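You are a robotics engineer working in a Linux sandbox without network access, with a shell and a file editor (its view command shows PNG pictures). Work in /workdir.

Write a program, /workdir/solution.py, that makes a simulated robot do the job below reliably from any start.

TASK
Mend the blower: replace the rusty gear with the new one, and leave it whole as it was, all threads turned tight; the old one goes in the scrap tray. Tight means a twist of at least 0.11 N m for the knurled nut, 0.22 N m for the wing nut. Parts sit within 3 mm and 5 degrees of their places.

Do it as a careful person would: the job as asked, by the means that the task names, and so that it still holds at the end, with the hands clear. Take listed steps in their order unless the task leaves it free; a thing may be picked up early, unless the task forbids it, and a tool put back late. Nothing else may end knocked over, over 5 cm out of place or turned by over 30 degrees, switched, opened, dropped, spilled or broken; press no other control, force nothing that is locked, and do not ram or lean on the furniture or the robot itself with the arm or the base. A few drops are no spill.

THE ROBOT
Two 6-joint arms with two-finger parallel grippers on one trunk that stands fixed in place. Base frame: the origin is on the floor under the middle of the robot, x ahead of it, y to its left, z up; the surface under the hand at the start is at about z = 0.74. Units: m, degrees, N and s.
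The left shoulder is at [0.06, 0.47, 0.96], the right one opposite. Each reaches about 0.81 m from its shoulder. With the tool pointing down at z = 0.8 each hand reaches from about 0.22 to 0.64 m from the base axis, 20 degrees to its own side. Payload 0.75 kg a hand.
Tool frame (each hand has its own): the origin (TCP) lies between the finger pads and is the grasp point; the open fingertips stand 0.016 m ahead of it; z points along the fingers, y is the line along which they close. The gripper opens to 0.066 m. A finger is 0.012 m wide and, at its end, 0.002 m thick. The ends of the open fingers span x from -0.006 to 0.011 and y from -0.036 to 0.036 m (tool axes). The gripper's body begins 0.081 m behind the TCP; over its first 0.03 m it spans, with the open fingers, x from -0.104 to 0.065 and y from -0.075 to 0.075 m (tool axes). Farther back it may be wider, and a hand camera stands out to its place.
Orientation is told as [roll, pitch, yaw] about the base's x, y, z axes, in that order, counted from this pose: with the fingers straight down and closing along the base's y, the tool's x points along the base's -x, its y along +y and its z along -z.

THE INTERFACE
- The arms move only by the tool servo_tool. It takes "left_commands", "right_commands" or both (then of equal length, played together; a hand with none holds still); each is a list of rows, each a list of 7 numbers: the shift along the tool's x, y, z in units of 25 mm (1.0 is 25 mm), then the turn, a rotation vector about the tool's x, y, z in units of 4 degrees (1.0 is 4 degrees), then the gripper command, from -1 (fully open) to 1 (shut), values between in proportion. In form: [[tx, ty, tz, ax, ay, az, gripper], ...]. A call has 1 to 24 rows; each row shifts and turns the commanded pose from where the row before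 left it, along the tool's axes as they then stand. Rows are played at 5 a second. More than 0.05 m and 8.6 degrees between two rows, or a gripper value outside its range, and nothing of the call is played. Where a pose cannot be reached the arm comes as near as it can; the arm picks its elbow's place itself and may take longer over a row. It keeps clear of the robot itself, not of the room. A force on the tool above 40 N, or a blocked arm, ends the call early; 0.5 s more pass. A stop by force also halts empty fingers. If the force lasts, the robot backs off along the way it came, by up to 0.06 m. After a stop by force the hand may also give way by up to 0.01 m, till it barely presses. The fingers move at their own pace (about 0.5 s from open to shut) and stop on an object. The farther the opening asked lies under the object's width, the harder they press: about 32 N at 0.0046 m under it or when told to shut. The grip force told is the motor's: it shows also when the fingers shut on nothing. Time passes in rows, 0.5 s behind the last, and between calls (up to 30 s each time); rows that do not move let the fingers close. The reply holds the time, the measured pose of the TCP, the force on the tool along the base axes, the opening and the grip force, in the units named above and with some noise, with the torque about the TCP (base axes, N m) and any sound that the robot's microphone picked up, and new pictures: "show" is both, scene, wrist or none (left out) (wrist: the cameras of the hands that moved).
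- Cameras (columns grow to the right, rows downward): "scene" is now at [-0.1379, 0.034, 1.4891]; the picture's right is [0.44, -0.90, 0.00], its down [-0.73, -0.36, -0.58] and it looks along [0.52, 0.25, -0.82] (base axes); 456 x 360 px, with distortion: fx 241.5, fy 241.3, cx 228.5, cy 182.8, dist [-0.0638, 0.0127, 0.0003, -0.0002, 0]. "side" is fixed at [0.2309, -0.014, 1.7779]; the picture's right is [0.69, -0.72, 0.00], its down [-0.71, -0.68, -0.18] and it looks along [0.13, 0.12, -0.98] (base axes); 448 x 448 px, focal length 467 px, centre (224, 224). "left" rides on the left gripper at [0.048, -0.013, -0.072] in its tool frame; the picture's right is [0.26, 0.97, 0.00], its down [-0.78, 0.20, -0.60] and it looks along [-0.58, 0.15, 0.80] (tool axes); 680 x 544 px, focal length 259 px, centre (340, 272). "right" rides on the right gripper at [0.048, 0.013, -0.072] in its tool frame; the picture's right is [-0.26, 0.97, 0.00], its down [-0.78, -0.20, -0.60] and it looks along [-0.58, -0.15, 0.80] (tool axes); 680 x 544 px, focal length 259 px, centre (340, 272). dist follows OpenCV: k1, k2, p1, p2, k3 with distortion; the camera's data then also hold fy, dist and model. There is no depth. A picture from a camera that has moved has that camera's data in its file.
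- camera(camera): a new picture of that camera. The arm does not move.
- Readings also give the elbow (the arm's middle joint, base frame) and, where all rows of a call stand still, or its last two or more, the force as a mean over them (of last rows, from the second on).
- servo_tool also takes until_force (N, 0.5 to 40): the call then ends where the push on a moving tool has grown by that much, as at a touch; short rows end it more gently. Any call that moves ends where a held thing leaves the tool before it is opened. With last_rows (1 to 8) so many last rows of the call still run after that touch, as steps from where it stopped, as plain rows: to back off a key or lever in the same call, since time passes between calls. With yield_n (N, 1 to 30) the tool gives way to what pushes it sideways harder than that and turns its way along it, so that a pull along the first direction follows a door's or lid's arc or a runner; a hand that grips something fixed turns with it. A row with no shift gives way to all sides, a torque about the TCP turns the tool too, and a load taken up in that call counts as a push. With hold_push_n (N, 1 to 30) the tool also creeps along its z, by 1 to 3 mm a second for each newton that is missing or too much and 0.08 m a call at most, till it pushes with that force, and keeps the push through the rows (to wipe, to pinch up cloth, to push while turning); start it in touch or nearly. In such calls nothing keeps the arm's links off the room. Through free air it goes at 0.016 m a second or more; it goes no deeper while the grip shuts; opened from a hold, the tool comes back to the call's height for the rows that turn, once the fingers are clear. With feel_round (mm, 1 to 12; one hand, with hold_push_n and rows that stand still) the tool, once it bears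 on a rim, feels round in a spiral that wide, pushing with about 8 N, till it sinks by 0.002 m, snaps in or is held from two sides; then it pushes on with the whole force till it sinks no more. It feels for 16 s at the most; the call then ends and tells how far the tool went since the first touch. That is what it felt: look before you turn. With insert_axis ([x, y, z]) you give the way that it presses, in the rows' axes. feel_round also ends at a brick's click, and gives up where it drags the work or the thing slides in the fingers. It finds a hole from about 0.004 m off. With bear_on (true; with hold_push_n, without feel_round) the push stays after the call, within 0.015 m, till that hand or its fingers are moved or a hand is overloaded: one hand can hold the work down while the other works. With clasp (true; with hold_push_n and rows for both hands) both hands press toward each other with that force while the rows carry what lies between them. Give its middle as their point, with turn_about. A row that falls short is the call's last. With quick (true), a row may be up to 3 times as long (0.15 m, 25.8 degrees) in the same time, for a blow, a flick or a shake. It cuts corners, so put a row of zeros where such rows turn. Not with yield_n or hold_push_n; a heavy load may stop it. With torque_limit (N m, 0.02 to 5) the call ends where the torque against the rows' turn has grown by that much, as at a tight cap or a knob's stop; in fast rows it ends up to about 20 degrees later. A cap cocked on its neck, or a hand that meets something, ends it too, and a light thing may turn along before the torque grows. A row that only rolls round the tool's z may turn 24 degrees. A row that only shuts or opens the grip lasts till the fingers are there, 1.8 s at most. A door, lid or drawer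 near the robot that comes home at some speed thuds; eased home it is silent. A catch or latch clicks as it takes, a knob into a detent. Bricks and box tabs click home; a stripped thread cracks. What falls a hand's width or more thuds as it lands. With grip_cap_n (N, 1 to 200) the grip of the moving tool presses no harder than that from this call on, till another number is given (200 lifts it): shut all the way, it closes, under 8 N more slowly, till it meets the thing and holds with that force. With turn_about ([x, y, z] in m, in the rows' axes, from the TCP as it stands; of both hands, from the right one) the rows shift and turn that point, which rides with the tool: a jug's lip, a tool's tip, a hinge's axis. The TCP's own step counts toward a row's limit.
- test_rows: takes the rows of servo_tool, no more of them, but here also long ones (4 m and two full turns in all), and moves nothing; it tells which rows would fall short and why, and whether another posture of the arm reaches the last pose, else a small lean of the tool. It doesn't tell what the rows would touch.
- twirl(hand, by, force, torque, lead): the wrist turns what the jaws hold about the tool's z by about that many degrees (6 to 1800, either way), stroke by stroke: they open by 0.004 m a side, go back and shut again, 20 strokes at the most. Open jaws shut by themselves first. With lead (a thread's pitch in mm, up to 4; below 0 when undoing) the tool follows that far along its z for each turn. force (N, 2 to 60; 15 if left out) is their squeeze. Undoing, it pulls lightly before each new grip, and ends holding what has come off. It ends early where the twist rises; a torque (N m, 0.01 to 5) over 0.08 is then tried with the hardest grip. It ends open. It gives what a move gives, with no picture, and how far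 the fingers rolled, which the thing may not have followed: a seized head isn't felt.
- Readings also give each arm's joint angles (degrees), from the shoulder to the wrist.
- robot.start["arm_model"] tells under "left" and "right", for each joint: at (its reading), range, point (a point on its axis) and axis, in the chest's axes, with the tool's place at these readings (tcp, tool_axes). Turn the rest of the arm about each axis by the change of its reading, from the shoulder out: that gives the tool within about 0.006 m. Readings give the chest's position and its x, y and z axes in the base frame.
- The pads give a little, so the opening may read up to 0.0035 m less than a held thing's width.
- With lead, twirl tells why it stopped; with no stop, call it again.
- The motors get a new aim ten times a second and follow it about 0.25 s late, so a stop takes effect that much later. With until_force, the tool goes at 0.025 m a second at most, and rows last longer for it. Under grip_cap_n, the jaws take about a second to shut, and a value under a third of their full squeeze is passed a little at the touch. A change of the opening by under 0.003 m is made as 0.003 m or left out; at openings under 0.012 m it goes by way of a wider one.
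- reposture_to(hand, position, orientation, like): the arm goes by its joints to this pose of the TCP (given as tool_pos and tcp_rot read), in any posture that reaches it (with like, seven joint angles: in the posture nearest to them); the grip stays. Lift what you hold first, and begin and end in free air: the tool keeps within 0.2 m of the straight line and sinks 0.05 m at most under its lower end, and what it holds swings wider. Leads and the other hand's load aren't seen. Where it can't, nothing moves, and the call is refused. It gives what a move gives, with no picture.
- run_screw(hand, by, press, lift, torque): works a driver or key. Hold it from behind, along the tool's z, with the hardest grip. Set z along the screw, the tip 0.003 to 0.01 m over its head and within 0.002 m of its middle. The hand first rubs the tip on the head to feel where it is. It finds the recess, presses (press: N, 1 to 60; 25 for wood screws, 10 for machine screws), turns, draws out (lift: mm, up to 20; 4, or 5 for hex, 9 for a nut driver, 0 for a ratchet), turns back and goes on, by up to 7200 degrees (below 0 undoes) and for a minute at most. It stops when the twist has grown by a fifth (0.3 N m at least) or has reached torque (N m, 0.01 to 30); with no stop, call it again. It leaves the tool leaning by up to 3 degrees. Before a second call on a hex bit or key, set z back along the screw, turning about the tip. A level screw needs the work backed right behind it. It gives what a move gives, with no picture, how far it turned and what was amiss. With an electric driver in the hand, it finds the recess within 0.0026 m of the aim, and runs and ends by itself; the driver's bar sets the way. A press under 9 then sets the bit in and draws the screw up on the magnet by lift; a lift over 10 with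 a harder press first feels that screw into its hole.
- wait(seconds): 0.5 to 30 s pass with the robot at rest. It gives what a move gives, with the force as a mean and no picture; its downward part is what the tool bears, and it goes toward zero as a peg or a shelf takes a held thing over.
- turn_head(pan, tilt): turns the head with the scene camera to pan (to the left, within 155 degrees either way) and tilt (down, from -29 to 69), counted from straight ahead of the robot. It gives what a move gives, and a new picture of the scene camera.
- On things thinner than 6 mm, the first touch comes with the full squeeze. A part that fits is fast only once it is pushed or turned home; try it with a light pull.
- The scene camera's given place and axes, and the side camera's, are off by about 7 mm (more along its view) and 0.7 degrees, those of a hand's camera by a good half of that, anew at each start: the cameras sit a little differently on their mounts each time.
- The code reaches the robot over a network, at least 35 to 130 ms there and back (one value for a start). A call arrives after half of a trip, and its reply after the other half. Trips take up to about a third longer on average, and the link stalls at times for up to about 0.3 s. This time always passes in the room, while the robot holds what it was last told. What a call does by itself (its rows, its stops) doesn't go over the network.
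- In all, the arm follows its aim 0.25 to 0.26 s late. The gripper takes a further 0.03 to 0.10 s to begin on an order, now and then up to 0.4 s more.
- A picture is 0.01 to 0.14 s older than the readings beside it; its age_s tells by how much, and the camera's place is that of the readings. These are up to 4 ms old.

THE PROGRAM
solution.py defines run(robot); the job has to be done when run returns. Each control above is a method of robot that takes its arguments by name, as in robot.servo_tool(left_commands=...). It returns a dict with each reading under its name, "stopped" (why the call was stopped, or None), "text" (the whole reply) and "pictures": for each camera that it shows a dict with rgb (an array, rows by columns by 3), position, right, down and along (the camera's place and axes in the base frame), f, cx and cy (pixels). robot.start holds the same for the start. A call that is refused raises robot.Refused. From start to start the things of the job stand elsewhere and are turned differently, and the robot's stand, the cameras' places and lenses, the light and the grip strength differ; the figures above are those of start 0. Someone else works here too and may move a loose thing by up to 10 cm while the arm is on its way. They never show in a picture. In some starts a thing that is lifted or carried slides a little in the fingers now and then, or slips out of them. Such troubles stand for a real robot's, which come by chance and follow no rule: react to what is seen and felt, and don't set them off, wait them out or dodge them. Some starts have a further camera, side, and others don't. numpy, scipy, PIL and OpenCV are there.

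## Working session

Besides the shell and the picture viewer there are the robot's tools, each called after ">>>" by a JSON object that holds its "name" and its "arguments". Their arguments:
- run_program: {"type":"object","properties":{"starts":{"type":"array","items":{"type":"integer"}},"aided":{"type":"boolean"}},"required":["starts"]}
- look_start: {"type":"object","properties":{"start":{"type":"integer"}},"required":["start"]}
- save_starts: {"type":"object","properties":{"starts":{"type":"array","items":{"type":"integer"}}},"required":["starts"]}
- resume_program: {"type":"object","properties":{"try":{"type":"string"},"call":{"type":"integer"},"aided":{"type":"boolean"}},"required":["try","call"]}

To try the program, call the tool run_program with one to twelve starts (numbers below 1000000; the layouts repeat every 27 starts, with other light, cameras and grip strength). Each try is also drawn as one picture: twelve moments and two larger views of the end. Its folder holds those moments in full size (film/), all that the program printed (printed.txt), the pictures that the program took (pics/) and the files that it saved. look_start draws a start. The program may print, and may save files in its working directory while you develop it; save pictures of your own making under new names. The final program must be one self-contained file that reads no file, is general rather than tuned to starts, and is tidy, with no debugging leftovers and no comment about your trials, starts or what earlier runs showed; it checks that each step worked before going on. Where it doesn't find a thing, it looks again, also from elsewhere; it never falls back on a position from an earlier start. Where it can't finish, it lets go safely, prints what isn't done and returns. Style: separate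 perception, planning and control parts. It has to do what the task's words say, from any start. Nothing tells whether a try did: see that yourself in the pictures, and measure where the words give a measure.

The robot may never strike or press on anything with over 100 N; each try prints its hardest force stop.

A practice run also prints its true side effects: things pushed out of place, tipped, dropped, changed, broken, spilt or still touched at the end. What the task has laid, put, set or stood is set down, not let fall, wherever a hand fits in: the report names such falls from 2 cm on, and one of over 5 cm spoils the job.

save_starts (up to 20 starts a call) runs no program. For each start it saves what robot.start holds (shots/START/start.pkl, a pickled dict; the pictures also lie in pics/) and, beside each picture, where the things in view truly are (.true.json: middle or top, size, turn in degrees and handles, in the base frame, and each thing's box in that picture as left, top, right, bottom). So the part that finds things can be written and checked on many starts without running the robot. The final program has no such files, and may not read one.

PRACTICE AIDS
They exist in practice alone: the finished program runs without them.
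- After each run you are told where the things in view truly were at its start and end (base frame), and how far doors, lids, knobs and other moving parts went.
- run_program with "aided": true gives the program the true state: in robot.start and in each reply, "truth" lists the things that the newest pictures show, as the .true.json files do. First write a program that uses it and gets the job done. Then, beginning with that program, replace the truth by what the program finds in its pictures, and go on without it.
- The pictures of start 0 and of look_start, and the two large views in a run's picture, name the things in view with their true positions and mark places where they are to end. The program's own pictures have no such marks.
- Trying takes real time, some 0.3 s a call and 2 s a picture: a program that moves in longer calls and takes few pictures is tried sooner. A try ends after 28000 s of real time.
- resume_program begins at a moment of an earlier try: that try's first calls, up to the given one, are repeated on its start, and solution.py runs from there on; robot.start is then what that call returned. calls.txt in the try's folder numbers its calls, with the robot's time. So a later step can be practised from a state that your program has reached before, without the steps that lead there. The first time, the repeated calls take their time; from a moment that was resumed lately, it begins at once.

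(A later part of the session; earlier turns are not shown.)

>>> {"name": "run_program", "arguments": {"starts": [1,2,3,4,5,6,8,9,10,11,12,13], "aided": true}}

```text
start 1: the program ran to its end; ended at 1777 s after 1449 calls; force stops 0; side effects: none; picture: runs/054_start1/film.png
truly, at the start (base frame, m): blower housing middle [0.413, 0.098, 0.81], turned -98.0 degrees; new gear middle [0.458, 0.306, 0.757], turned 156.0 degrees; crank wheel middle [0.421, 0.157, 0.836], turned -98.0 degrees; gear bridge middle [0.417, 0.125, 0.83], turned -98.0 degrees; crank middle [0.383, 0.162, 0.886], turned 172.0 degrees; knurled nut middle [0.421, 0.157, 0.879], turned -98.0 degrees; wing nut middle [0.428, 0.203, 0.846], turned -98.0 degrees; wing nut middle [0.405, 0.048, 0.846], turned -98.0 degrees; rusty gear middle [0.415, 0.117, 0.808], turned -98.0 degrees; tray top [0.433, -0.192, 0.744], turned -66.0 degrees; scrap tray middle [0.433, -0.192, 0.754], turned -66.0 degrees
truly, at the end (base frame, m): blower housing middle [0.412, 0.098, 0.81], turned -98.0 degrees; new gear middle [0.415, 0.117, 0.808], turned 152.0 degrees; crank wheel middle [0.421, 0.157, 0.836], turned -99.0 degrees; gear bridge middle [0.417, 0.126, 0.83], turned -99.0 degrees; crank middle [0.384, 0.163, 0.886], turned 170.0 degrees; knurled nut middle [0.421, 0.157, 0.879], turned -10.0 degrees; wing nut middle [0.428, 0.203, 0.846], turned 106.0 degrees; wing nut middle [0.405, 0.048, 0.846], turned -87.0 degrees; rusty gear middle [0.433, -0.191, 0.76], turned -127.0 degrees; tray top [0.433, -0.192, 0.744], turned -66.0 degrees; scrap tray middle [0.433, -0.192, 0.754], turned -66.0 degrees
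d nut sup 0.61 len 145 col 0.86 d [0.2 0.  0.3] [-0.  0.  0.] at [-40.1   0.2 131.2] yaw 106.5 tilt 0.0
Done: put on the knurled nut.
SAVED s15 call 1386 t 1692.5
 calibrate [call 1390 t 1700]
   #202 housing doubt 0.1 sup 0.89 len 820 [ 0.8 -8.2  1.3] [ 0.7 -0.1  0.3] cpu 4.4
   #203 housing doubt 0.1 sup 0.91 len 886 [-0.6 -0.8 -0. ] [-0.   0.2  0.1] cpu 0.1
   #204 housing doubt 0.1 sup 0.86 len 921 [ 0.7  1.  -0.9] [ 0.2 -0.1 -0. ] cpu 0.1
   #205 housing doubt 0.1 sup 0.89 len 959 [-0.6 -0.1  0.7] [-0.   0.1 -0. ] cpu 0.1
 find scrap tray [call 1400 t 1718]
   #206 scrap tray sup 0.93 len 547 col 0.68 d [-5.5 15.1 -2. ] [0.1 0.  5.8] at [304.7  61.3  -1.8] yaw -148.2 tilt 0.1
 find rusty gear [call 1404 t 1723]
   #207 rusty gear sup 0.75 len 211 col 0.45 d [ 6.2 -9.3  2.4] [ 0.  -0.   0.2] at [172.3 -71.9   2.5] yaw -21.8 tilt 0.0
 grasp rusty gear [call 1409 t 1730]
   #208 rusty gear sup 0.75 len 364 col 0.46 d [-0.5  0.2 -1.3] [-0.  -0.  -0.2] at [172.  -71.6   1.2] yaw -22.0 tilt 0.0
    lower True n=6 miss [-0.6  0.2  0.5 -0. ] tool [172.  -71.   41.1] sw 47 lean 0.3 op 30.0 push 0.3 Tz 0.01
   #209 rusty gear sup 0.77 len 353 col 0.48 d [ 0.1  0.  -0.7] [-0.  -0.1 -0. ] at [172.1 -71.7   0.5] yaw -22.0 tilt 0.1
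    lower True n=2 miss [-0.   0.4 -0.1 -0. ] tool [172.4 -71.6  37. ] sw 47 lean 0.3 op 30.0 push 0.8 Tz 0.04
    settle True n=0 miss [-0.   0.4 -0.1 -0. ] tool [172.4 -71.6  37. ] sw 47 lean 0.3 op 30.0 push 0.8 Tz 0.04
    grip 15.1 sq 29.5
   #210 rusty gear (held) sup 0.82 len 314 col 0.48 d [ 0.1  0.1 -0.4] [-0.  -0.1 -0. ] at [174.7 -73.7  10.3] yaw -22.0 tilt 0.7
 find scrap tray [call 1426 t 1748]
    grip 15.1 sq 29.3
   #211 scrap tray sup 0.76 len 271 col 0.61 d [ 0.8 -0.  -0.3] [ 0.   0.  -0.2] at [304.   60.9  -2.1] yaw -148.4 tilt 0.0
   #212 rusty gear (held) sup 0.75 len 283 col 0.74 d [ 0. -0.  0.] [-0.1  0.   0. ] at [306.6  57.9  18.7] yaw -28.3 tilt 0.7
    lower False n=6 miss [-0.5 -0.2 -2.3 -0.2] tool [304.7  61.4  40.4] sw 63 lean 0.6 op 15.1 push 8.4 Tz -0.05
   #213 rusty gear sup 0.65 len 298 col 0.73 d [-0.7 -0.6 -1.2] [-0.   0.  -0.2] at [302.9  61.    3.1] yaw -28.5 tilt 0.0
   #214 scrap tray sup 0.79 len 396 col 0.57 d [0.3 0.2 0.2] [ 0.1 -0.1  0.1] at [303.8  60.5  -1.8] yaw -148.3 tilt 0.1
   #215 rusty gear sup 0.62 len 119 col 0.70 d [ 0.  -0.1 -0. ] [-0.  0.  0.] at [302.8  61.    3.1] yaw -28.5 tilt 0.0
Done: put the rusty gear in the scrap tray.
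SAVED s16 call 1446 t 1770.0
Done: clear the hands.

start 2: the program ran to its end; ended at 2033 s after 1825 calls; force stops 0; side effects: none; picture: runs/054_start2/film.png
truly, at the start (base frame, m): blower housing middle [0.433, 0.096, 0.81], turned -91.0 degrees; new gear middle [0.287, 0.276, 0.757], turned -43.0 degrees; crank wheel middle [0.433, 0.156, 0.836], turned -91.0 degrees; gear bridge middle [0.433, 0.124, 0.83], turned -91.0 degrees; crank middle [0.395, 0.156, 0.886], turned 179.0 degrees; knurled nut middle [0.433, 0.156, 0.879], turned -91.0 degrees; wing nut middle [0.434, 0.202, 0.846], turned -91.0 degrees; wing nut middle [0.432, 0.046, 0.846], turned -91.0 degrees; rusty gear middle [0.433, 0.115, 0.808], turned -91.0 degrees; tray top [0.359, -0.24, 0.744], turned -87.0 degrees; scrap tray middle [0.359, -0.24, 0.754], turned -87.0 degrees
truly, at the end (base frame, m): blower housing middle [0.432, 0.096, 0.81], turned -91.0 degrees; new gear middle [0.432, 0.115, 0.808], turned 4.0 degrees; crank wheel middle [0.433, 0.155, 0.836], turned -92.0 degrees; gear bridge middle [0.433, 0.123, 0.83], turned -90.0 degrees; crank middle [0.395, 0.157, 0.886], turned 177.0 degrees; knurled nut middle [0.433, 0.156, 0.879], turned -164.0 degrees; wing nut middle [0.433, 0.202, 0.846], turned 102.0 degrees; wing nut middle [0.432, 0.046, 0.846], turned -88.0 degrees; rusty gear middle [0.362, -0.242, 0.76], turned -147.0 degrees; tray top [0.359, -0.24, 0.744], turned -87.0 degrees; scrap tray middle [0.359, -0.24, 0.754], turned -87.0 degrees
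9 len 216 col 0.88 d [-0.3 -0.1  0.3] [ 0. -0.  0.] at [-40.1   0.3 130.9] yaw -86.1 tilt 0.0
Done: put on the knurled nut.
SAVED s15 call 1760 t 1948.8
 calibrate [call 1764 t 1956]
   #254 housing doubt 0.1 sup 0.86 len 770 [-6.2 19.8  9.5] [ 2.8  0.6 -2. ] cpu 4.0
   #255 housing doubt 0.1 sup 0.89 len 827 [-2.2 -1.1  0.5] [0.3 0.2 0. ] cpu 0.1
   #256 housing doubt 0.1 sup 0.84 len 824 [-1.7 -1.   0.5] [0.  0.4 0.1] cpu 0.1
   #257 housing doubt 0.1 sup 0.88 len 916 [-0.1 -0.5 -0.4] [-0. -0.  0.] cpu 0.1
 find scrap tray [call 1774 t 1974]
   #258 scrap tray sup 0.76 len 644 col 0.68 d [-1.7  2.9 -2. ] [-0.2 -0.  -3.6] at [356.6 -65.1  -2. ] yaw -176.4 tilt 0.2
 find rusty gear [call 1778 t 1979]
   #259 rusty gear sup 0.73 len 191 col 0.42 d [  1.7 -11.7   2.7] [0. 0. 0.] at [ 168.7 -121.3    3. ] yaw -33.3 tilt 0.0
 grasp rusty gear [call 1783 t 1987]
   #260 rusty gear sup 0.74 len 306 col 0.42 d [ 0.1 -0.8 -1.6] [-0.  -0.   0.2] at [ 168.3 -122.     1.3] yaw -33.0 tilt 0.1
    lower True n=5 miss [ 0.6  0.2  0.2 -0.1] tool [ 168.5 -122.5   41.6] sw -7 lean 0.3 op 30.0 push 0.7 Tz 0.03
   #261 rusty gear sup 0.84 len 357 col 0.44 d [-0.2 -0.4 -0.9] [-0.   0.  -0.1] at [ 167.9 -122.2    0.4] yaw -33.1 tilt 0.0
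    lower True n=2 miss [ 1.2  1.9  1.7 -0.1] tool [ 169.8 -123.3   35.2] sw -7 lean 0.9 op 30.0 push 0.4 Tz 0.01
    settle True n=6 miss [-0.6 -0.6  0.6  0.2] tool [ 167.3 -121.6   36.4] sw -7 lean 0.3 op 30.0 push -8.7 Tz 0.01
    grip 15.0 sq 26.5
   #262 rusty gear (held) sup 0.84 len 317 col 0.43 d [-0.3 -0.   0.3] [ 0.1 -0.2  0. ] at [ 171.  -123.5    7. ] yaw -33.2 tilt 1.2
 find scrap tray [call 1803 t 2004]
    grip 15.0 sq 26.8
   #263 scrap tray sup 0.61 len 294 col 0.70 d [-0.2 -0.   0.1] [-0.  -0.   0.1] at [356.8 -65.   -1.9] yaw -176.3 tilt 0.0
   #264 rusty gear (held) sup 0.68 len 252 col 0.73 d [-0.  -0.  -0.1] [-0.1  0.   0.1] at [357.1 -63.5  21.4] yaw -55.9 tilt 0.1
    lower False n=5 miss [-1.1  0.6 -1.  -0. ] tool [357.1 -63.4  39.2] sw -9 lean 0.4 op 15.0 push 12.2 Tz -0.06
   #265 rusty gear sup 0.66 len 289 col 0.74 d [-0.3  0.5  0.1] [0. 0. 0.] at [357.8 -63.3   3.3] yaw -56.3 tilt 0.0
   #266 scrap tray sup 0.63 len 346 col 0.66 d [ 0.  -0.1 -0.3] [ 0. -0. -0.] at [356.8 -64.9  -2.3] yaw -176.3 tilt 0.0
   #267 rusty gear sup 0.56 len 94 col 0.74 d [-0.8  1.6 -4.2] [ 0.  0. -0.] at [358.8 -61.8  -0.8] yaw -56.3 tilt 0.0
Done: put the rusty gear in the scrap tray.
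SAVED s16 call 1822 t 2025.5
Done: clear the hands.

start 3: the program ran to its end; ended at 1866 s after 1479 calls; force stops 0; side effects: none; picture: runs/054_start3/film.png
truly, at the start (base frame, m): blower housing middle [0.407, 0.087, 0.81], turned -84.0 degrees; new gear middle [0.577, 0.101, 0.757], turned 12.0 degrees; crank wheel middle [0.401, 0.146, 0.836], turned -84.0 degrees; gear bridge middle [0.404, 0.115, 0.83], turned -84.0 degrees; crank middle [0.363, 0.142, 0.886], turned -174.0 degrees; knurled nut middle [0.401, 0.146, 0.879], turned -84.0 degrees; wing nut middle [0.396, 0.192, 0.846], turned -84.0 degrees; wing nut middle [0.412, 0.037, 0.846], turned -84.0 degrees; rusty gear middle [0.405, 0.106, 0.808], turned -84.0 degrees; tray top [0.363, -0.248, 0.744], turned -99.0 degrees; scrap tray middle [0.363, -0.248, 0.754], turned -99.0 degrees
truly, at the end (base frame, m): blower housing middle [0.407, 0.087, 0.81], turned -84.0 degrees; new gear middle [0.405, 0.106, 0.808], turned 66.0 degrees; crank wheel middle [0.401, 0.146, 0.836], turned -84.0 degrees; gear bridge middle [0.404, 0.114, 0.83], turned -84.0 degrees; crank middle [0.363, 0.143, 0.886], turned -176.0 degrees; knurled nut middle [0.4, 0.147, 0.879], turned 24.0 degrees; wing nut middle [0.396, 0.192, 0.846], turned 103.0 degrees; wing nut middle [0.412, 0.037, 0.846], turned -89.0 degrees; rusty gear middle [0.363, -0.247, 0.76], turned -149.0 degrees; tray top [0.363, -0.248, 0.744], turned -99.0 degrees; scrap tray middle [0.363, -0.248, 0.754], turned -99.0 degrees
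ut sup 0.83 len 197 col 0.88 d [ 0.3 -0.2  0.3] [0. 0. 0.] at [-39.9   0.3 130.8] yaw 109.4 tilt 0.1
Done: put on the knurled nut.
SAVED s15 call 1418 t 1780.1
 calibrate [call 1422 t 1788]
   #216 housing doubt 0.1 sup 0.87 len 659 [-6.6 -1.5 -0.5] [ 2.3 -1.6  5.1] cpu 4.0
   #217 housing doubt 0.1 sup 0.87 len 882 [-0.5  1.5 -0.3] [ 0.4 -0.2 -0.2] cpu 0.1
   #218 housing doubt 0.1 sup 0.88 len 1038 [ 0.3  0.1 -0.9] [0. 0. 0.] cpu 0.1
   #219 housing doubt 0.1 sup 0.90 len 1020 [0.2 1.2 0.4] [ 0.  -0.  -0.1] cpu 0.1
 find scrap tray [call 1432 t 1806]
   #220 scrap tray sup 0.88 len 737 col 0.67 d [ 8.5  8.  -2.4] [-0.1 -0.1 -0.5] at [349.4 -85.7  -2.1] yaw 165.2 tilt 0.2
 find rusty gear [call 1436 t 1812]
   #221 rusty gear sup 0.76 len 195 col 0.40 d [ -0.9 -10.4   0.9] [ 0. -0. -7.] at [ 145.1 -103.5    0.6] yaw -48.6 tilt 0.0
 grasp rusty gear [call 1441 t 1819]
   #222 rusty gear sup 0.83 len 346 col 0.40 d [-0.3  0.8 -0.1] [ 0.  -0.1 -0.2] at [ 145.5 -102.8    0.5] yaw -48.8 tilt 0.1
    lower True n=5 miss [ 0.5  0.8 -0.1  0.2] tool [ 146.3 -103.4   41.1] sw 37 lean 0.1 op 30.0 push 0.8 Tz -0.02
   #223 rusty gear sup 0.89 len 376 col 0.41 d [-0.2 -0.   0.1] [ 0. -0.  0.] at [ 145.4 -102.7    0.6] yaw -48.7 tilt 0.1
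    lower True n=2 miss [-0.3 -0.8 -0.4 -0.1] tool [ 144.6 -102.2   37.5] sw 37 lean 0.8 op 30.0 push 1.0 Tz 0.06
    settle True n=1 miss [-0.2 -0.6  0.  -0.1] tool [ 144.8 -102.4   37.1] sw 37 lean 0.7 op 30.0 push 0.7 Tz 0.04
    grip 14.9 sq 32.7
   #224 rusty gear (held) sup 0.87 len 326 col 0.40 d [ 0.1  0.1 -0.4] [0.  0.1 0.1] at [ 148.7 -106.     9.4] yaw -48.5 tilt 0.9
 find scrap tray [call 1458 t 1838]
    grip 14.9 sq 32.3
   #225 scrap tray sup 0.85 len 330 col 0.67 d [ 0.6 -0.3 -0.4] [ 0. -0.  0.] at [348.8 -85.2  -2.5] yaw 165.2 tilt 0.0
   #226 rusty gear (held) sup 0.80 len 302 col 0.73 d [0. 0. 0.] [ 0.1 -0.   0.1] at [350.3 -86.8  22. ] yaw -74.9 tilt 0.3
    lower False n=4 miss [-0.8 -0.3 -2.8  0.5] tool [348.1 -84.2  41.2] sw 33 lean 1.0 op 14.9 push 6.3 Tz -0.03
   #227 rusty gear sup 0.77 len 334 col 0.71 d [ 0.3 -0.  -0.1] [0.  0.  0.3] at [348.5 -84.7   4.3] yaw -75.0 tilt 0.0
   #228 scrap tray sup 0.88 len 440 col 0.63 d [ 0.1  0.  -0.2] [ 0.  -0.1  0. ] at [348.7 -85.2  -2.7] yaw 165.3 tilt 0.1
   #229 rusty gear sup 0.65 len 114 col 0.72 d [-0.8 -1.2 -4.1] [0.  0.  0.1] at [347.1 -84.2   0.3] yaw -74.8 tilt 0.0
Done: put the rusty gear in the scrap tray.
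SAVED s16 call 1476 t 1858.8
Done: clear the hands.

start 4: the program ran to its end; ended at 1712 s after 1432 calls; force stops 0; side effects: none; picture: runs/054_start4/film.png
truly, at the start (base frame, m): blower housing middle [0.404, 0.052, 0.81], turned -86.0 degrees; new gear middle [0.505, 0.27, 0.757], turned -135.0 degrees; crank wheel middle [0.399, 0.112, 0.836], turned -86.0 degrees; gear bridge middle [0.402, 0.08, 0.83], turned -86.0 degrees; crank middle [0.361, 0.11, 0.886], turned -176.0 degrees; knurled nut middle [0.399, 0.112, 0.879], turned -86.0 degrees; wing nut middle [0.396, 0.158, 0.846], turned -86.0 degrees; wing nut middle [0.407, 0.003, 0.846], turned -86.0 degrees; rusty gear middle [0.402, 0.072, 0.808], turned -86.0 degrees; tray top [0.409, -0.175, 0.744], turned -80.0 degrees; scrap tray middle [0.409, -0.175, 0.754], turned -80.0 degrees
truly, at the end (base frame, m): blower housing middle [0.403, 0.053, 0.81], turned -86.0 degrees; new gear middle [0.402, 0.072, 0.808], turned 144.0 degrees; crank wheel middle [0.399, 0.112, 0.836], turned -86.0 degrees; gear bridge middle [0.401, 0.081, 0.83], turned -86.0 degrees; crank middle [0.361, 0.111, 0.886], turned -178.0 degrees; knurled nut middle [0.399, 0.112, 0.879], turned 175.0 degrees; wing nut middle [0.396, 0.158, 0.846], turned 102.0 degrees; wing nut middle [0.407, 0.003, 0.846], turned -90.0 degrees; rusty gear middle [0.41, -0.175, 0.76], turned 84.0 degrees; tray top [0.409, -0.175, 0.744], turned -80.0 degrees; scrap tray middle [0.409, -0.175, 0.754], turned -80.0 degrees
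 210 col 0.87 d [-0.3 -0.   0.3] [-0. -0.  0.] at [-39.9   0.3 130.9] yaw -102.9 tilt 0.0
Done: put on the knurled nut.
SAVED s15 call 1372 t 1628.8
 calibrate [call 1376 t 1637]
   #206 housing doubt 0.1 sup 0.86 len 843 [ 4.8  1.8 -5.7] [-1.5 -1.6 -0.7] cpu 4.4
   #207 housing doubt 0.1 sup 0.85 len 919 [-0.5 -1.3 -0.4] [-0.1 -0.1  0.3] cpu 0.1
   #208 housing doubt 0.1 sup 0.89 len 1157 [0.8 1.  0.3] [-0.   0.  -0.4] cpu 0.1
   #209 housing doubt 0.1 sup 0.87 len 1040 [-0.3 -0.4  0.2] [0. 0. 0.] cpu 0.1
 find scrap tray [call 1386 t 1655]
   #210 scrap tray sup 0.81 len 475 col 0.71 d [ 4.7 -5.3 -1.6] [-0.  -0.   2.3] at [246.3  -6.3  -2.1] yaw -174.5 tilt 0.0
 find rusty gear [call 1390 t 1660]
   #211 rusty gear sup 0.67 len 160 col 0.45 d [  2.8 -15.2   2.9] [ 0.  -0.   0.5] at [ 135.8 -101.     2.2] yaw -154.9 tilt 0.0
 grasp rusty gear [call 1395 t 1667]
   #212 rusty gear sup 0.80 len 327 col 0.45 d [ 0.9 -0.6 -1.6] [ 0.1  0.1 -0.4] at [ 134.7 -100.8    0.7] yaw -155.4 tilt 0.1
    lower True n=5 miss [-0.1  1.  -0.5  0.1] tool [ 135.7 -100.7   41.6] sw 45 lean 0.2 op 30.1 push 0.0 Tz 0.01
   #213 rusty gear sup 0.85 len 365 col 0.45 d [ 0.4  0.  -0.1] [0.  0.  0.1] at [ 134.3 -101.     0.5] yaw -155.2 tilt 0.0
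    lower True n=2 miss [0.2 0.5 0.3 0.1] tool [ 134.8 -101.2   36.8] sw 45 lean 0.3 op 30.1 push 0.8 Tz -0.02
    settle True n=0 miss [0.2 0.5 0.3 0.1] tool [ 134.8 -101.2   36.8] sw 45 lean 0.3 op 30.1 push 0.8 Tz -0.02
    grip 14.7 sq 32.6
   #214 rusty gear (held) sup 0.85 len 304 col 0.45 d [-0.1  0.  -0.3] [ 0.   0.2 -0.1] at [ 136.9 -102.1    8.1] yaw -155.2 tilt 0.9
 find scrap tray [call 1411 t 1684]
    grip 14.7 sq 33.0
   #215 scrap tray sup 0.90 len 350 col 0.67 d [ 0.   0.7 -1. ] [ 0.  -0.1  0. ] at [246.3  -7.   -3.1] yaw -174.5 tilt 0.1
   #216 rusty gear (held) sup 0.80 len 289 col 0.77 d [-0. -0.  0.] [-0.1  0.   0. ] at [248.3  -8.1  17.9] yaw 170.7 tilt 0.6
    lower False n=4 miss [-0.2 -0.4 -3.   0.3] tool [246.2  -7.1  40.2] sw 28 lean 0.5 op 14.7 push 5.6 Tz -0.03
   #217 rusty gear sup 0.71 len 296 col 0.73 d [ 0.1 -0.2  0.5] [0.  0.  0.1] at [245.7  -6.4   4.2] yaw 170.4 tilt 0.1
   #218 scrap tray sup 0.93 len 455 col 0.62 d [0.1 0.3 1.3] [ 0.2 -0.1  0.1] at [246.2  -7.3  -1.8] yaw -174.4 tilt 0.2
   #219 rusty gear sup 0.57 len 97 col 0.72 d [-0.2 -0.7 -3.2] [-0.  -0.  -0.1] at [246.   -5.7   1. ] yaw 170.2 tilt 0.0
Done: put the rusty gear in the scrap tray.
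SAVED s16 call 1429 t 1704.3
Done: clear the hands.

start 5: the program ran to its end; ended at 1651 s after 1338 calls; force stops 0; side effects: none; picture: runs/054_start5/film.png
truly, at the start (base frame, m): blower housing middle [0.458, 0.094, 0.81], turned -86.0 degrees; new gear middle [0.49, 0.281, 0.757], turned 122.0 degrees; crank wheel middle [0.454, 0.154, 0.836], turned -86.0 degrees; gear bridge middle [0.456, 0.122, 0.83], turned -86.0 degrees; crank middle [0.416, 0.151, 0.886], turned -176.0 degrees; knurled nut middle [0.454, 0.154, 0.879], turned -86.0 degrees; wing nut middle [0.451, 0.2, 0.846], turned -86.0 degrees; wing nut middle [0.461, 0.044, 0.846], turned -86.0 degrees; rusty gear middle [0.457, 0.113, 0.808], turned -86.0 degrees; tray top [0.524, -0.208, 0.744], turned -116.0 degrees; scrap tray middle [0.524, -0.208, 0.754], turned -116.0 degrees; blower leaflet middle [0.739, 0.205, 0.873], turned -105.0 degrees
truly, at the end (base frame, m): blower housing middle [0.458, 0.094, 0.81], turned -86.0 degrees; new gear middle [0.456, 0.114, 0.808], turned -116.0 degrees; crank wheel middle [0.454, 0.154, 0.836], turned -86.0 degrees; gear bridge middle [0.456, 0.122, 0.83], turned -86.0 degrees; crank middle [0.416, 0.151, 0.886], turned -177.0 degrees; knurled nut middle [0.454, 0.154, 0.879], turned 117.0 degrees; wing nut middle [0.45, 0.2, 0.846], turned 107.0 degrees; wing nut middle [0.461, 0.044, 0.846], turned -89.0 degrees; rusty gear middle [0.526, -0.208, 0.76], turned -131.0 degrees; tray top [0.524, -0.208, 0.744], turned -116.0 degrees
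ol 0.87 d [-0.1 -0.2  0. ] [ 0. -0. -0.] at [-40.    0.2 130.9] yaw -153.8 tilt 0.0
Done: put on the knurled nut.
SAVED s15 call 1276 t 1567.3
 calibrate [call 1280 t 1575]
   #192 housing doubt 0.1 sup 0.90 len 784 [-10.7  -8.1   5.1] [-3.   2.8 -2.1] cpu 4.6
   #193 housing doubt 0.1 sup 0.89 len 835 [ 0.7 -1.4 -1.3] [-0.1 -0.3  0.1] cpu 0.1
   #194 housing doubt 0.1 sup 0.87 len 913 [-1.5  0.5  1.1] [0.4 0.2 0.1] cpu 0.1
   #195 housing doubt 0.1 sup 0.89 len 923 [ 0.  -0.9 -0.4] [-0.2  0.  -0. ] cpu 0.1
 find scrap tray [call 1290 t 1594]
   #196 scrap tray sup 0.63 len 432 col 0.77 d [-14.7   0.   -3.4] [0.1 0.1 2.8] at [325.7  44.8  -3.4] yaw 149.7 tilt 0.1
 find rusty gear [call 1294 t 1599]
   #197 rusty gear sup 0.75 len 194 col 0.44 d [-1.   7.7  2.2] [-0.   0.  -0.7] at [ 141.3 -128.4    3.5] yaw -34.2 tilt 0.0
 grasp rusty gear [call 1299 t 1606]
   #198 rusty gear sup 0.70 len 308 col 0.44 d [-0.5 -0.1 -1.8] [-0.   0.   0.3] at [ 140.9 -128.2    1.7] yaw -34.0 tilt 0.0
    lower True n=5 miss [1.2 0.6 1.6 0.1] tool [ 141.4 -129.4   40.6] sw -14 lean 0.3 op 29.9 push 0.8 Tz -0.03
   #199 rusty gear sup 0.80 len 343 col 0.46 d [-0.3 -0.2 -1. ] [-0.1  0.1 -0.1] at [ 140.5 -128.2    0.7] yaw -34.0 tilt 0.1
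    lower True n=2 miss [-1.1 -0.4 -0.4  0. ] tool [ 140.1 -127.1   37.6] sw -14 lean 0.7 op 29.9 push 0.0 Tz -0.11
    settle True n=1 miss [ 0.2  0.7  0.9 -0.3] tool [ 141.2 -128.4   36.3] sw -13 lean 0.5 op 29.9 push -0.3 Tz 0.03
    grip 15.0 sq 24.5
   #200 rusty gear (held) sup 0.78 len 289 col 0.46 d [ 0.2 -0.2 -0.4] [-0.1  0.3  0.2] at [ 144.9 -131.4    7.2] yaw -34.0 tilt 0.9
 find scrap tray [call 1314 t 1620]
    grip 15.0 sq 23.7
   #201 scrap tray sup 0.88 len 599 col 0.73 d [-0.1 -0.7 -0.3] [-0.2 -0.1  0.2] at [326.2  45.4  -3.8] yaw 149.9 tilt 0.2
   #202 rusty gear (held) sup 0.70 len 260 col 0.72 d [-0.  0. -0.] [ 0.   0.1 -0. ] at [324.4  43.2  17.9] yaw -45.1 tilt 0.3
    lower False n=7 miss [-1.2 -0.4 -2.1 -0.1] tool [326.3  46.   38.2] sw 4 lean 0.1 op 15.0 push 6.8 Tz 0.02
   #203 rusty gear sup 0.73 len 317 col 0.70 d [0.2 0.4 0.2] [ 0.  -0.  -0.2] at [326.2  46.7   2.6] yaw -45.2 tilt 0.0
   #204 scrap tray sup 0.92 len 708 col 0.72 d [ 0.  -0.4 -0.7] [-0.1 -0.1 -0. ] at [326.3  45.7  -4.5] yaw 149.9 tilt 0.2
   #205 rusty gear sup 0.59 len 96 col 0.71 d [-0.4  1.6 -3.4] [ 0.  0. -0.] at [327.   48.2  -0.8] yaw -45.2 tilt 0.0
Done: put the rusty gear in the scrap tray.
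SAVED s16 call 1335 t 1643.0
Done: clear the hands.

start 6: the program ran to its end; ended at 1837 s after 1638 calls; force stops 0; side effects: none; picture: runs/054_start6/film.png
truly, at the start (base frame, m): blower housing middle [0.356, 0.198, 0.81], turned -135.0 degrees; new gear middle [0.407, 0.453, 0.757], turned -46.0 degrees; crank wheel middle [0.398, 0.241, 0.836], turned -135.0 degrees; gear bridge middle [0.376, 0.218, 0.83], turned -135.0 degrees; crank middle [0.371, 0.267, 0.886], turned 135.0 degrees; knurled nut middle [0.398, 0.241, 0.879], turned -135.0 degrees; wing nut middle [0.431, 0.273, 0.846], turned -135.0 degrees; wing nut middle [0.321, 0.162, 0.846], turned -135.0 degrees; rusty gear middle [0.37, 0.212, 0.808], turned -135.0 degrees; tray top [0.33, -0.084, 0.744], turned -65.0 degrees; scrap tray middle [0.33, -0.084, 0.754], turned -65.0 degrees
truly, at the end (base frame, m): blower housing middle [0.356, 0.198, 0.81], turned -135.0 degrees; new gear middle [0.37, 0.212, 0.808], turned -85.0 degrees; crank wheel middle [0.399, 0.241, 0.836], turned -134.0 degrees; gear bridge middle [0.376, 0.217, 0.83], turned -135.0 degrees; crank middle [0.366, 0.435, 0.769], turned 108.0 degrees; knurled nut middle [0.504, 0.389, 0.748], turned 55.0 degrees; wing nut middle [0.431, 0.273, 0.846], turned -73.0 degrees; wing nut middle [0.321, 0.162, 0.846], turned -95.0 degrees; rusty gear middle [0.447, 0.031, 0.757], turned -136.0 degrees; tray top [0.33, -0.084, 0.744], turned -65.0 degrees
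 0.2] [-0.1  0.1 -0.1] at [-41.1  -1.8 133.7] yaw -98.0 tilt 0.8
    settle False n=8 miss [-0.4  0.2  0.1 -0.1] tool [-41.5  -1.4 151.1] sw -19 lean 1.9 op 31.6 push -4.0 Tz -0.03
    lower False n=3 miss [-0.6  0.6 -5.5 -0.1] tool [-41.4  -1.  148.2] sw -19 lean 2.0 op 31.6 push 6.1 Tz -0.01
   #246 housing doubt 0.1 sup 0.95 len 702 [-0.  -0.  -0.1] [-0. -0. -0.] cpu 0.0
   #246 crank (held) sup 0.81 len 650 col 0.81 d [0. 0. 0.] [-0. -0. -0.] at [-40.7   0.2 130.2] yaw -97.9 tilt 0.4
    lift True tool [-41.7  -1.3 153.4] sw -19 lean 2.1 op 31.6 push -10.4 Tz 0.00
    lower True n=2 miss [-2.2  1.7  0.   0.2] tool [-40.4   0.8 151.1] sw -19 lean 2.2 op 31.6 push -0.9 Tz -0.03
   #247 housing doubt 0.1 sup 0.96 len 633 [0.1 0.2 0. ] [ 0. -0. -0.] cpu 0.0
   #247 crank (held) sup 0.78 len 622 col 0.81 d [ 0. -0.  0.] [ 0.   0.2 -0. ] at [-39.7   1.9 133.1] yaw -98.3 tilt 0.2
    settle True n=2 miss [-0.1  0.2  0.2  0.2] tool [-39.9  -1.5 150.9] sw -19 lean 1.9 op 31.6 push -2.0 Tz 0.02
   #248 housing doubt 0.1 sup 0.96 len 725 [ 0.4 -0.4 -0.1] [-0.1 -0.  -0. ] cpu 0.0
   #248 crank (held) sup 0.77 len 622 col 0.81 d [0.1 0.  0.1] [ 0.  -0.1 -0. ] at [-39.4  -0.3 133.1] yaw -98.3 tilt 0.4
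    lower False n=3 miss [-1.8  0.3 -5.8  0.1] tool [-41.   -0.3 148.3] sw -19 lean 2.0 op 31.6 push 8.3 Tz 0.02
   #249 housing doubt 0.1 sup 0.95 len 674 [-0.4  0.2  0. ] [ 0.  0. -0.] cpu 0.0
   #249 crank (held) sup 0.79 len 624 col 0.83 d [-0.1 -0.  -0.1] [-0.1 -0.   0. ] at [-40.    0.7 130.2] yaw -98.1 tilt 0.3
    lift True tool [-41.5  -1.  152.7] sw -18 lean 1.9 op 31.6 push -11.6 Tz 0.00
Trouble: the crank does not go onto its pins.
SAVED t03 call 1616 t 1810.3
 recover [call 1616 t 1810]
    lift True tool [-41.7  -0.4 157. ] sw -19 lean 1.9 op 31.6 push -12.3 Tz -0.01
    lift True tool [-40.9  -1.8 168.9] sw -18 lean 1.7 op 31.6 push -11.8 Tz 0.03
 park [call 1619 t 1814]
   #250 crank (held) sup 0.81 len 653 col 0.78 d [0.1 0.  0.2] [ 0.1  0.  -0. ] at [-39.7  -3.1 160.3] yaw -98.1 tilt 1.4
   #252 crank (held) sup 0.81 len 718 col 0.78 d [0.1 0.1 0.3] [-0.2  0.7 -0.1] at [-138.  -129.4   19.5] yaw -117.5 tilt 0.3
    lower False n=5 miss [-1.5 -0.  -1.5 -0.6] tool [-138.6 -129.    19.1] sw -61 lean 1.7 op 31.6 push 13.2 Tz 0.12
   #253 crank sup 0.66 len 588 col 0.83 d [-0.1  0.2 -0.7] [-0.1 -0.1 -0.1] at [-137.5 -128.2    0.9] yaw -117.2 tilt 0.1
Not done: put on the crank; put on the knurled nut; put the rusty gear in the scrap tray; clear the hands.

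start 8: the program ran to its end; ended at 1715 s after 1412 calls; force stops 0; side effects: none; picture: runs/054_start8/film.png
truly, at the start (base frame, m): blower housing middle [0.492, 0.171, 0.81], turned -82.0 degrees; new gear middle [0.444, 0.433, 0.757], turned -17.0 degrees; crank wheel middle [0.484, 0.23, 0.836], turned -82.0 degrees; gear bridge middle [0.489, 0.199, 0.83], turned -82.0 degrees; crank middle [0.447, 0.225, 0.886], turned -172.0 degrees; knurled nut middle [0.484, 0.23, 0.879], turned -82.0 degrees; wing nut middle [0.478, 0.276, 0.846], turned -82.0 degrees; wing nut middle [0.499, 0.121, 0.846], turned -82.0 degrees; rusty gear middle [0.49, 0.19, 0.808], turned -82.0 degrees; tray top [0.46, -0.068, 0.744], turned -103.0 degrees; scrap tray middle [0.46, -0.068, 0.754], turned -103.0 degrees
truly, at the end (base frame, m): blower housing middle [0.492, 0.171, 0.81], turned -82.0 degrees; new gear middle [0.49, 0.19, 0.808], turned -43.0 degrees; crank wheel middle [0.485, 0.23, 0.836], turned -172.0 degrees; gear bridge middle [0.489, 0.198, 0.83], turned -82.0 degrees; crank middle [0.447, 0.225, 0.886], turned -172.0 degrees; knurled nut middle [0.484, 0.23, 0.879], turned 146.0 degrees; wing nut middle [0.478, 0.276, 0.846], turned -67.0 degrees; wing nut middle [0.499, 0.121, 0.846], turned -81.0 degrees; rusty gear middle [0.463, -0.068, 0.76], turned -134.0 degrees; tray top [0.46, -0.068, 0.744], turned -103.0 degrees
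 0.87 d [-0.2 -0.4  0.3] [ 0. -0. -0.] at [-40.1   0.4 130.8] yaw -136.9 tilt 0.0
Done: put on the knurled nut.
SAVED s15 call 1342 t 1622.4
 calibrate [call 1346 t 1629]
   #199 housing doubt 0.1 sup 0.90 len 616 [ 32.1  10.8 -13.2] [-0.1 -3.3 -1.1] cpu 4.6
   #200 housing doubt 0.1 sup 0.87 len 303 [-1.3 -0.5  1.3] [-0.1  0.   0.1] cpu 0.0
   #201 housing doubt 0.1 sup 0.88 len 163 [ 0.9 -0.4 -1.2] [-0.1 -0.1 -0. ] cpu 0.1
   #202 housing doubt 0.1 sup 0.90 len 699 [-0.3  0.6  0.6] [-0.1 -0.1 -0. ] cpu 0.1
 find scrap tray [call 1356 t 1648]
   #203 scrap tray sup 0.75 len 420 col 0.76 d [-3.   7.4 -2.9] [ 0.  -0.1  5.2] at [251.8 -62.6  -2.7] yaw 159.3 tilt 0.1
 find rusty gear [call 1360 t 1652]
   #204 rusty gear sup 0.69 len 141 col 0.42 d [-4.7  3.2  2.9] [ 0.  -0.  -0.5] at [ 165.1 -151.4    4.6] yaw -35.1 tilt 0.0
 grasp rusty gear [call 1365 t 1659]
   #205 rusty gear sup 0.82 len 304 col 0.43 d [-2.  -0.4 -2.4] [-0.  -0.   0.4] at [ 163.2 -150.5    2.1] yaw -34.7 tilt 0.0
    lower True n=4 miss [ 1.6  1.1 -0.5 -0.1] tool [ 164.1 -152.3   43.2] sw 5 lean 0.1 op 30.0 push -0.7 Tz 0.04
   #206 rusty gear sup 0.85 len 346 col 0.43 d [ 0.1 -0.1 -1.1] [ 0.  -0.1 -0.1] at [ 163.3 -150.7    1.1] yaw -34.8 tilt 0.0
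    lower True n=4 miss [-1.2 -0.2 -0.5  0. ] tool [ 163.2 -149.5   38.1] sw 5 lean 0.7 op 30.0 push -0.1 Tz 0.02
    settle True n=2 miss [ 0.7 -0.   1.2 -0.1] tool [ 163.2 -151.5   36.4] sw 5 lean 0.4 op 30.0 push -0.8 Tz 0.02
    grip 15.1 sq 27.6
   #207 rusty gear (held) sup 0.85 len 301 col 0.44 d [-0.3  0.  -0.4] [0.  0.1 0.1] at [ 167.1 -154.4    6.2] yaw -34.8 tilt 1.3
 find scrap tray [call 1384 t 1678]
    grip 15.1 sq 27.6
   #208 scrap tray sup 0.80 len 155 col 0.63 d [ 0.2 -0.2 -1. ] [-0.  -0.  -0.3] at [251.7 -62.3  -3.7] yaw 159.0 tilt 0.0
   #209 rusty gear (held) sup 0.77 len 273 col 0.73 d [-0.  -0.1  0. ] [-0.1  0.   0.2] at [256.7 -67.6  12.6] yaw -51.1 tilt 1.3
    lower False n=7 miss [-1.5 -1.1 -4.2  0.3] tool [251.5 -61.3  40. ] sw 1 lean 0.5 op 15.1 push 8.1 Tz -0.01
   #210 rusty gear sup 0.77 len 299 col 0.71 d [ 0.   0.1 -1.5] [-0. -0. -0.] at [251.3 -61.3   3.1] yaw -51.3 tilt 0.0
   #211 scrap tray sup 0.81 len 394 col 0.73 d [-0.3 -0.6 -0.1] [-0. -0. -0.] at [252.2 -61.8  -3.8] yaw 159.0 tilt 0.0
   #212 rusty gear sup 0.65 len 76 col 0.70 d [-0.9  1.3 -1.1] [-0.  -0.  -0.1] at [251.7 -59.7   2.1] yaw -51.3 tilt 0.0
Done: put the rusty gear in the scrap tray.
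SAVED s16 call 1409 t 1707.0
Done: clear the hands.

start 9: the program ran to its end; ended at 1981 s after 1932 calls; force stops 0; side effects: none; picture: runs/054_start9/film.png
truly, at the start (base frame, m): blower housing middle [0.388, 0.087, 0.81], turned -109.0 degrees; new gear middle [0.406, 0.339, 0.757], turned 108.0 degrees; crank wheel middle [0.407, 0.144, 0.836], turned -109.0 degrees; gear bridge middle [0.397, 0.114, 0.83], turned -109.0 degrees; crank middle [0.371, 0.157, 0.886], turned 161.0 degrees; knurled nut middle [0.407, 0.144, 0.879], turned -109.0 degrees; wing nut middle [0.423, 0.187, 0.846], turned -109.0 degrees; wing nut middle [0.371, 0.04, 0.846], turned -109.0 degrees; rusty gear middle [0.394, 0.106, 0.808], turned -109.0 degrees; tray top [0.401, -0.21, 0.744], turned -89.0 degrees; scrap tray middle [0.401, -0.21, 0.754], turned -89.0 degrees
truly, at the end (base frame, m): blower housing middle [0.388, 0.087, 0.81], turned -109.0 degrees; new gear middle [0.394, 0.106, 0.808], turned -164.0 degrees; crank wheel middle [0.407, 0.144, 0.836], turned -109.0 degrees; gear bridge middle [0.397, 0.114, 0.83], turned -109.0 degrees; crank middle [0.497, 0.272, 0.769], turned -80.0 degrees; knurled nut middle [0.309, 0.28, 0.748], turned 51.0 degrees; wing nut middle [0.423, 0.187, 0.846], turned 104.0 degrees; wing nut middle [0.371, 0.04, 0.846], turned -97.0 degrees; rusty gear middle [0.299, -0.069, 0.757], turned 114.0 degrees; tray top [0.401, -0.21, 0.744], turned -89.0 degrees; scrap tray middle [0.401, -0.21, 0.754], turned -89.0 degrees
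607 col 0.85 d [ 0.  -0.   0.1] [-0.1  0.1 -0. ] at [-42.1  -1.2 130.8] yaw -98.9 tilt 0.7
    settle True n=4 miss [-0.1  0.3  0.3 -0.1] tool [-40.2  -0.2 149.5] sw 17 lean 0.8 op 31.4 push -7.8 Tz 0.00
    lower False n=2 miss [-0.7  1.  -4.9 -0.1] tool [-39.7   0.5 146.2] sw 17 lean 0.9 op 31.4 push 8.3 Tz 0.06
   #281 housing doubt 0.1 sup 0.96 len 825 [-0.1 -0.1  0.2] [-0.  0.  0.] cpu 0.0
   #281 crank (held) sup 0.84 len 588 col 0.85 d [-0. -0. -0.] [-0.1 -0.   0. ] at [-39.9   0.3 129.3] yaw -98.9 tilt 0.6
    lift True tool [-39.3   1.7 150.9] sw 17 lean 1.1 op 31.4 push -10.0 Tz 0.07
    lower True n=3 miss [-1.7  0.3  1.7  0. ] tool [-39.3   1.3 148.2] sw 17 lean 0.9 op 31.4 push -2.5 Tz -0.02
   #282 housing doubt 0.1 sup 0.95 len 793 [0.1 0.  0.2] [-0. -0.  0.] cpu 0.0
   #282 crank (held) sup 0.86 len 600 col 0.85 d [-0.1 -0.1 -0.1] [0.2 0.1 0. ] at [-39.6   1.1 131.2] yaw -99.0 tilt 0.4
    settle True n=5 miss [ 0.3 -0.   0.8  0. ] tool [-38.8  -0.7 149.1] sw 17 lean 0.9 op 31.4 push -9.7 Tz 0.03
   #283 housing doubt 0.1 sup 0.93 len 808 [ 0.  -0.2 -0.3] [-0.  0. -0.] cpu 0.0
   #283 crank (held) sup 0.80 len 556 col 0.84 d [0.1 0.1 0.1] [-0.2 -0.  -0.1] at [-39.2  -1.  132.6] yaw -99.1 tilt 0.9
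    lower False n=2 miss [-0.2  0.7 -4.5  0.1] tool [-38.4   0.1 145.8] sw 17 lean 0.9 op 31.4 push 8.5 Tz 0.04
   #284 housing doubt 0.1 sup 0.95 len 820 [0.  0.2 0.1] [0. 0. 0.] cpu 0.0
   #284 crank (held) sup 0.83 len 575 col 0.86 d [-0. -0. -0.] [-0. -0. -0.] at [-38.7  -0.3 129. ] yaw -99.1 tilt 0.7
    lift True tool [-39.4  -0.1 150.5] sw 17 lean 0.9 op 31.4 push -9.5 Tz 0.01
Trouble: the crank does not go onto its pins.
SAVED t03 call 1910 t 1953.1
 recover [call 1910 t 1953]
    lift True tool [-39.4  -0.3 154.2] sw 17 lean 0.9 op 31.4 push -10.8 Tz -0.04
    lift True tool [-40.4  -0.8 167.2] sw 16 lean 0.8 op 31.4 push -9.3 Tz 0.02
 park [call 1913 t 1956]
   #285 crank (held) sup 0.88 len 613 col 0.84 d [-0. -0. -0.] [0.4 0.2 0. ] at [-41.2  -2.4 160. ] yaw -100.0 tilt 1.3
   #287 crank (held) sup 0.78 len 569 col 0.87 d [-0.2 -0.3 -0.2] [-0.4  0.6 -0.1] at [-225.2   21.1   14.2] yaw 28.9 tilt 1.1
    lower False n=5 miss [-0.6  0.4 -0.3 -0.1] tool [-224.5   23.8   17.2] sw 122 lean 0.5 op 31.3 push 7.5 Tz -0.01
   #288 crank sup 0.75 len 589 col 0.84 d [ 0.4 -0.7 -1. ] [ 0.1 -0.1 -0.1] at [-223.2   24.5    0. ] yaw 29.2 tilt 0.1
Not done: put on the crank; put on the knurled nut; put the rusty gear in the scrap tray; clear the hands.

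start 10: the program ran to its end; ended at 1573 s after 1271 calls; force stops 0; side effects: none; picture: runs/054_start10/film.png
truly, at the start (base frame, m): blower housing middle [0.373, 0.236, 0.81], turned -120.0 degrees; new gear middle [0.301, 0.505, 0.757], turned 144.0 degrees; crank wheel middle [0.403, 0.288, 0.836], turned -120.0 degrees; gear bridge middle [0.387, 0.26, 0.83], turned -120.0 degrees; crank middle [0.37, 0.306, 0.886], turned 150.0 degrees; knurled nut middle [0.403, 0.288, 0.879], turned -120.0 degrees; wing nut middle [0.426, 0.328, 0.846], turned -120.0 degrees; wing nut middle [0.348, 0.192, 0.846], turned -120.0 degrees; rusty gear middle [0.383, 0.252, 0.808], turned -120.0 degrees; tray top [0.344, -0.089, 0.744], turned -72.0 degrees
truly, at the end (base frame, m): blower housing middle [0.373, 0.236, 0.81], turned -120.0 degrees; new gear middle [0.383, 0.253, 0.808], turned 105.0 degrees; crank wheel middle [0.403, 0.288, 0.836], turned -121.0 degrees; gear bridge middle [0.388, 0.26, 0.83], turned -120.0 degrees; crank middle [0.37, 0.307, 0.886], turned 149.0 degrees; knurled nut middle [0.403, 0.288, 0.879], turned -169.0 degrees; wing nut middle [0.426, 0.328, 0.846], turned 117.0 degrees; wing nut middle [0.348, 0.192, 0.846], turned 98.0 degrees; rusty gear middle [0.345, -0.089, 0.76], turned -163.0 degrees; tray top [0.344, -0.089, 0.744], turned -72.0 degrees
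75 len 185 col 0.86 d [-0.2  0.   0.3] [-0. -0.  0.] at [-40.1   0.2 131.3] yaw -55.1 tilt 0.0
Done: put on the knurled nut.
SAVED s15 call 1205 t 1487.3
 calibrate [call 1209 t 1494]
   #191 housing doubt 0.1 sup 0.88 len 596 [ 2.3 -4.1 -7.2] [-2.7 -1.6 -0.3] cpu 4.6
   #192 housing doubt 0.1 sup 0.88 len 297 [ 0.8  0.4 -0.3] [ 0.2 -0.1  0. ] cpu 0.1
   #193 housing doubt 0.1 sup 0.87 len 274 [-0.9  1.9  0.8] [ 0.   0.1 -0.1] cpu 0.1
   #194 housing doubt 0.1 sup 0.91 len 693 [ 0.7 -1.5 -0.4] [-0.1 -0.1  0.3] cpu 0.1
 find scrap tray [call 1219 t 1512]
   #195 scrap tray sup 0.69 len 463 col 0.70 d [ -6.9 -15.2  -1.9] [ 0.  -0.1 -0.4] at [316.9 136.3  -2.1] yaw -132.8 tilt 0.1
 find rusty gear [call 1223 t 1517]
   #196 rusty gear sup 0.75 len 144 col 0.40 d [-16.5   7.9   1.5] [-0.  -0.   0.8] at [213.7  50.5   2.2] yaw -30.1 tilt 0.0
 grasp rusty gear [call 1228 t 1523]
   #197 rusty gear sup 0.76 len 287 col 0.41 d [-0.8  0.1 -0.7] [-0.  -0.1 -0.2] at [213.1  51.    1.4] yaw -30.3 tilt 0.1
    lower True n=5 miss [-0.8  0.4 -0.7  0.2] tool [213.   52.   42.6] sw -2 lean 0.1 op 30.0 push 0.9 Tz 0.06
   #198 rusty gear sup 0.83 len 346 col 0.43 d [-0.2  0.5  0. ] [-0.  -0.1 -0. ] at [213.1  51.6   1.4] yaw -30.3 tilt 0.1
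    lower True n=1 miss [0.7 1.3 1.  0.2] tool [214.6  51.7  36.9] sw -2 lean 0.8 op 30.0 push -0.2 Tz 0.00
    settle True n=5 miss [-0.1  0.1 -0.   0.3] tool [213.2  51.7  37.9] sw -2 lean 0.5 op 30.0 push -7.7 Tz 0.00
    grip 14.8 sq 32.3
   #199 rusty gear (held) sup 0.88 len 315 col 0.42 d [0.6 0.4 0.1] [ 0.  -0.5 -0.1] at [216.1  51.4  12. ] yaw -30.4 tilt 1.2
 find scrap tray [call 1248 t 1543]
    grip 14.8 sq 33.1
   #200 scrap tray sup 0.63 len 292 col 0.70 d [-0.1  0.4  0.5] [-0.  -0.1 -0.1] at [317.3 136.   -1.6] yaw -133.0 tilt 0.1
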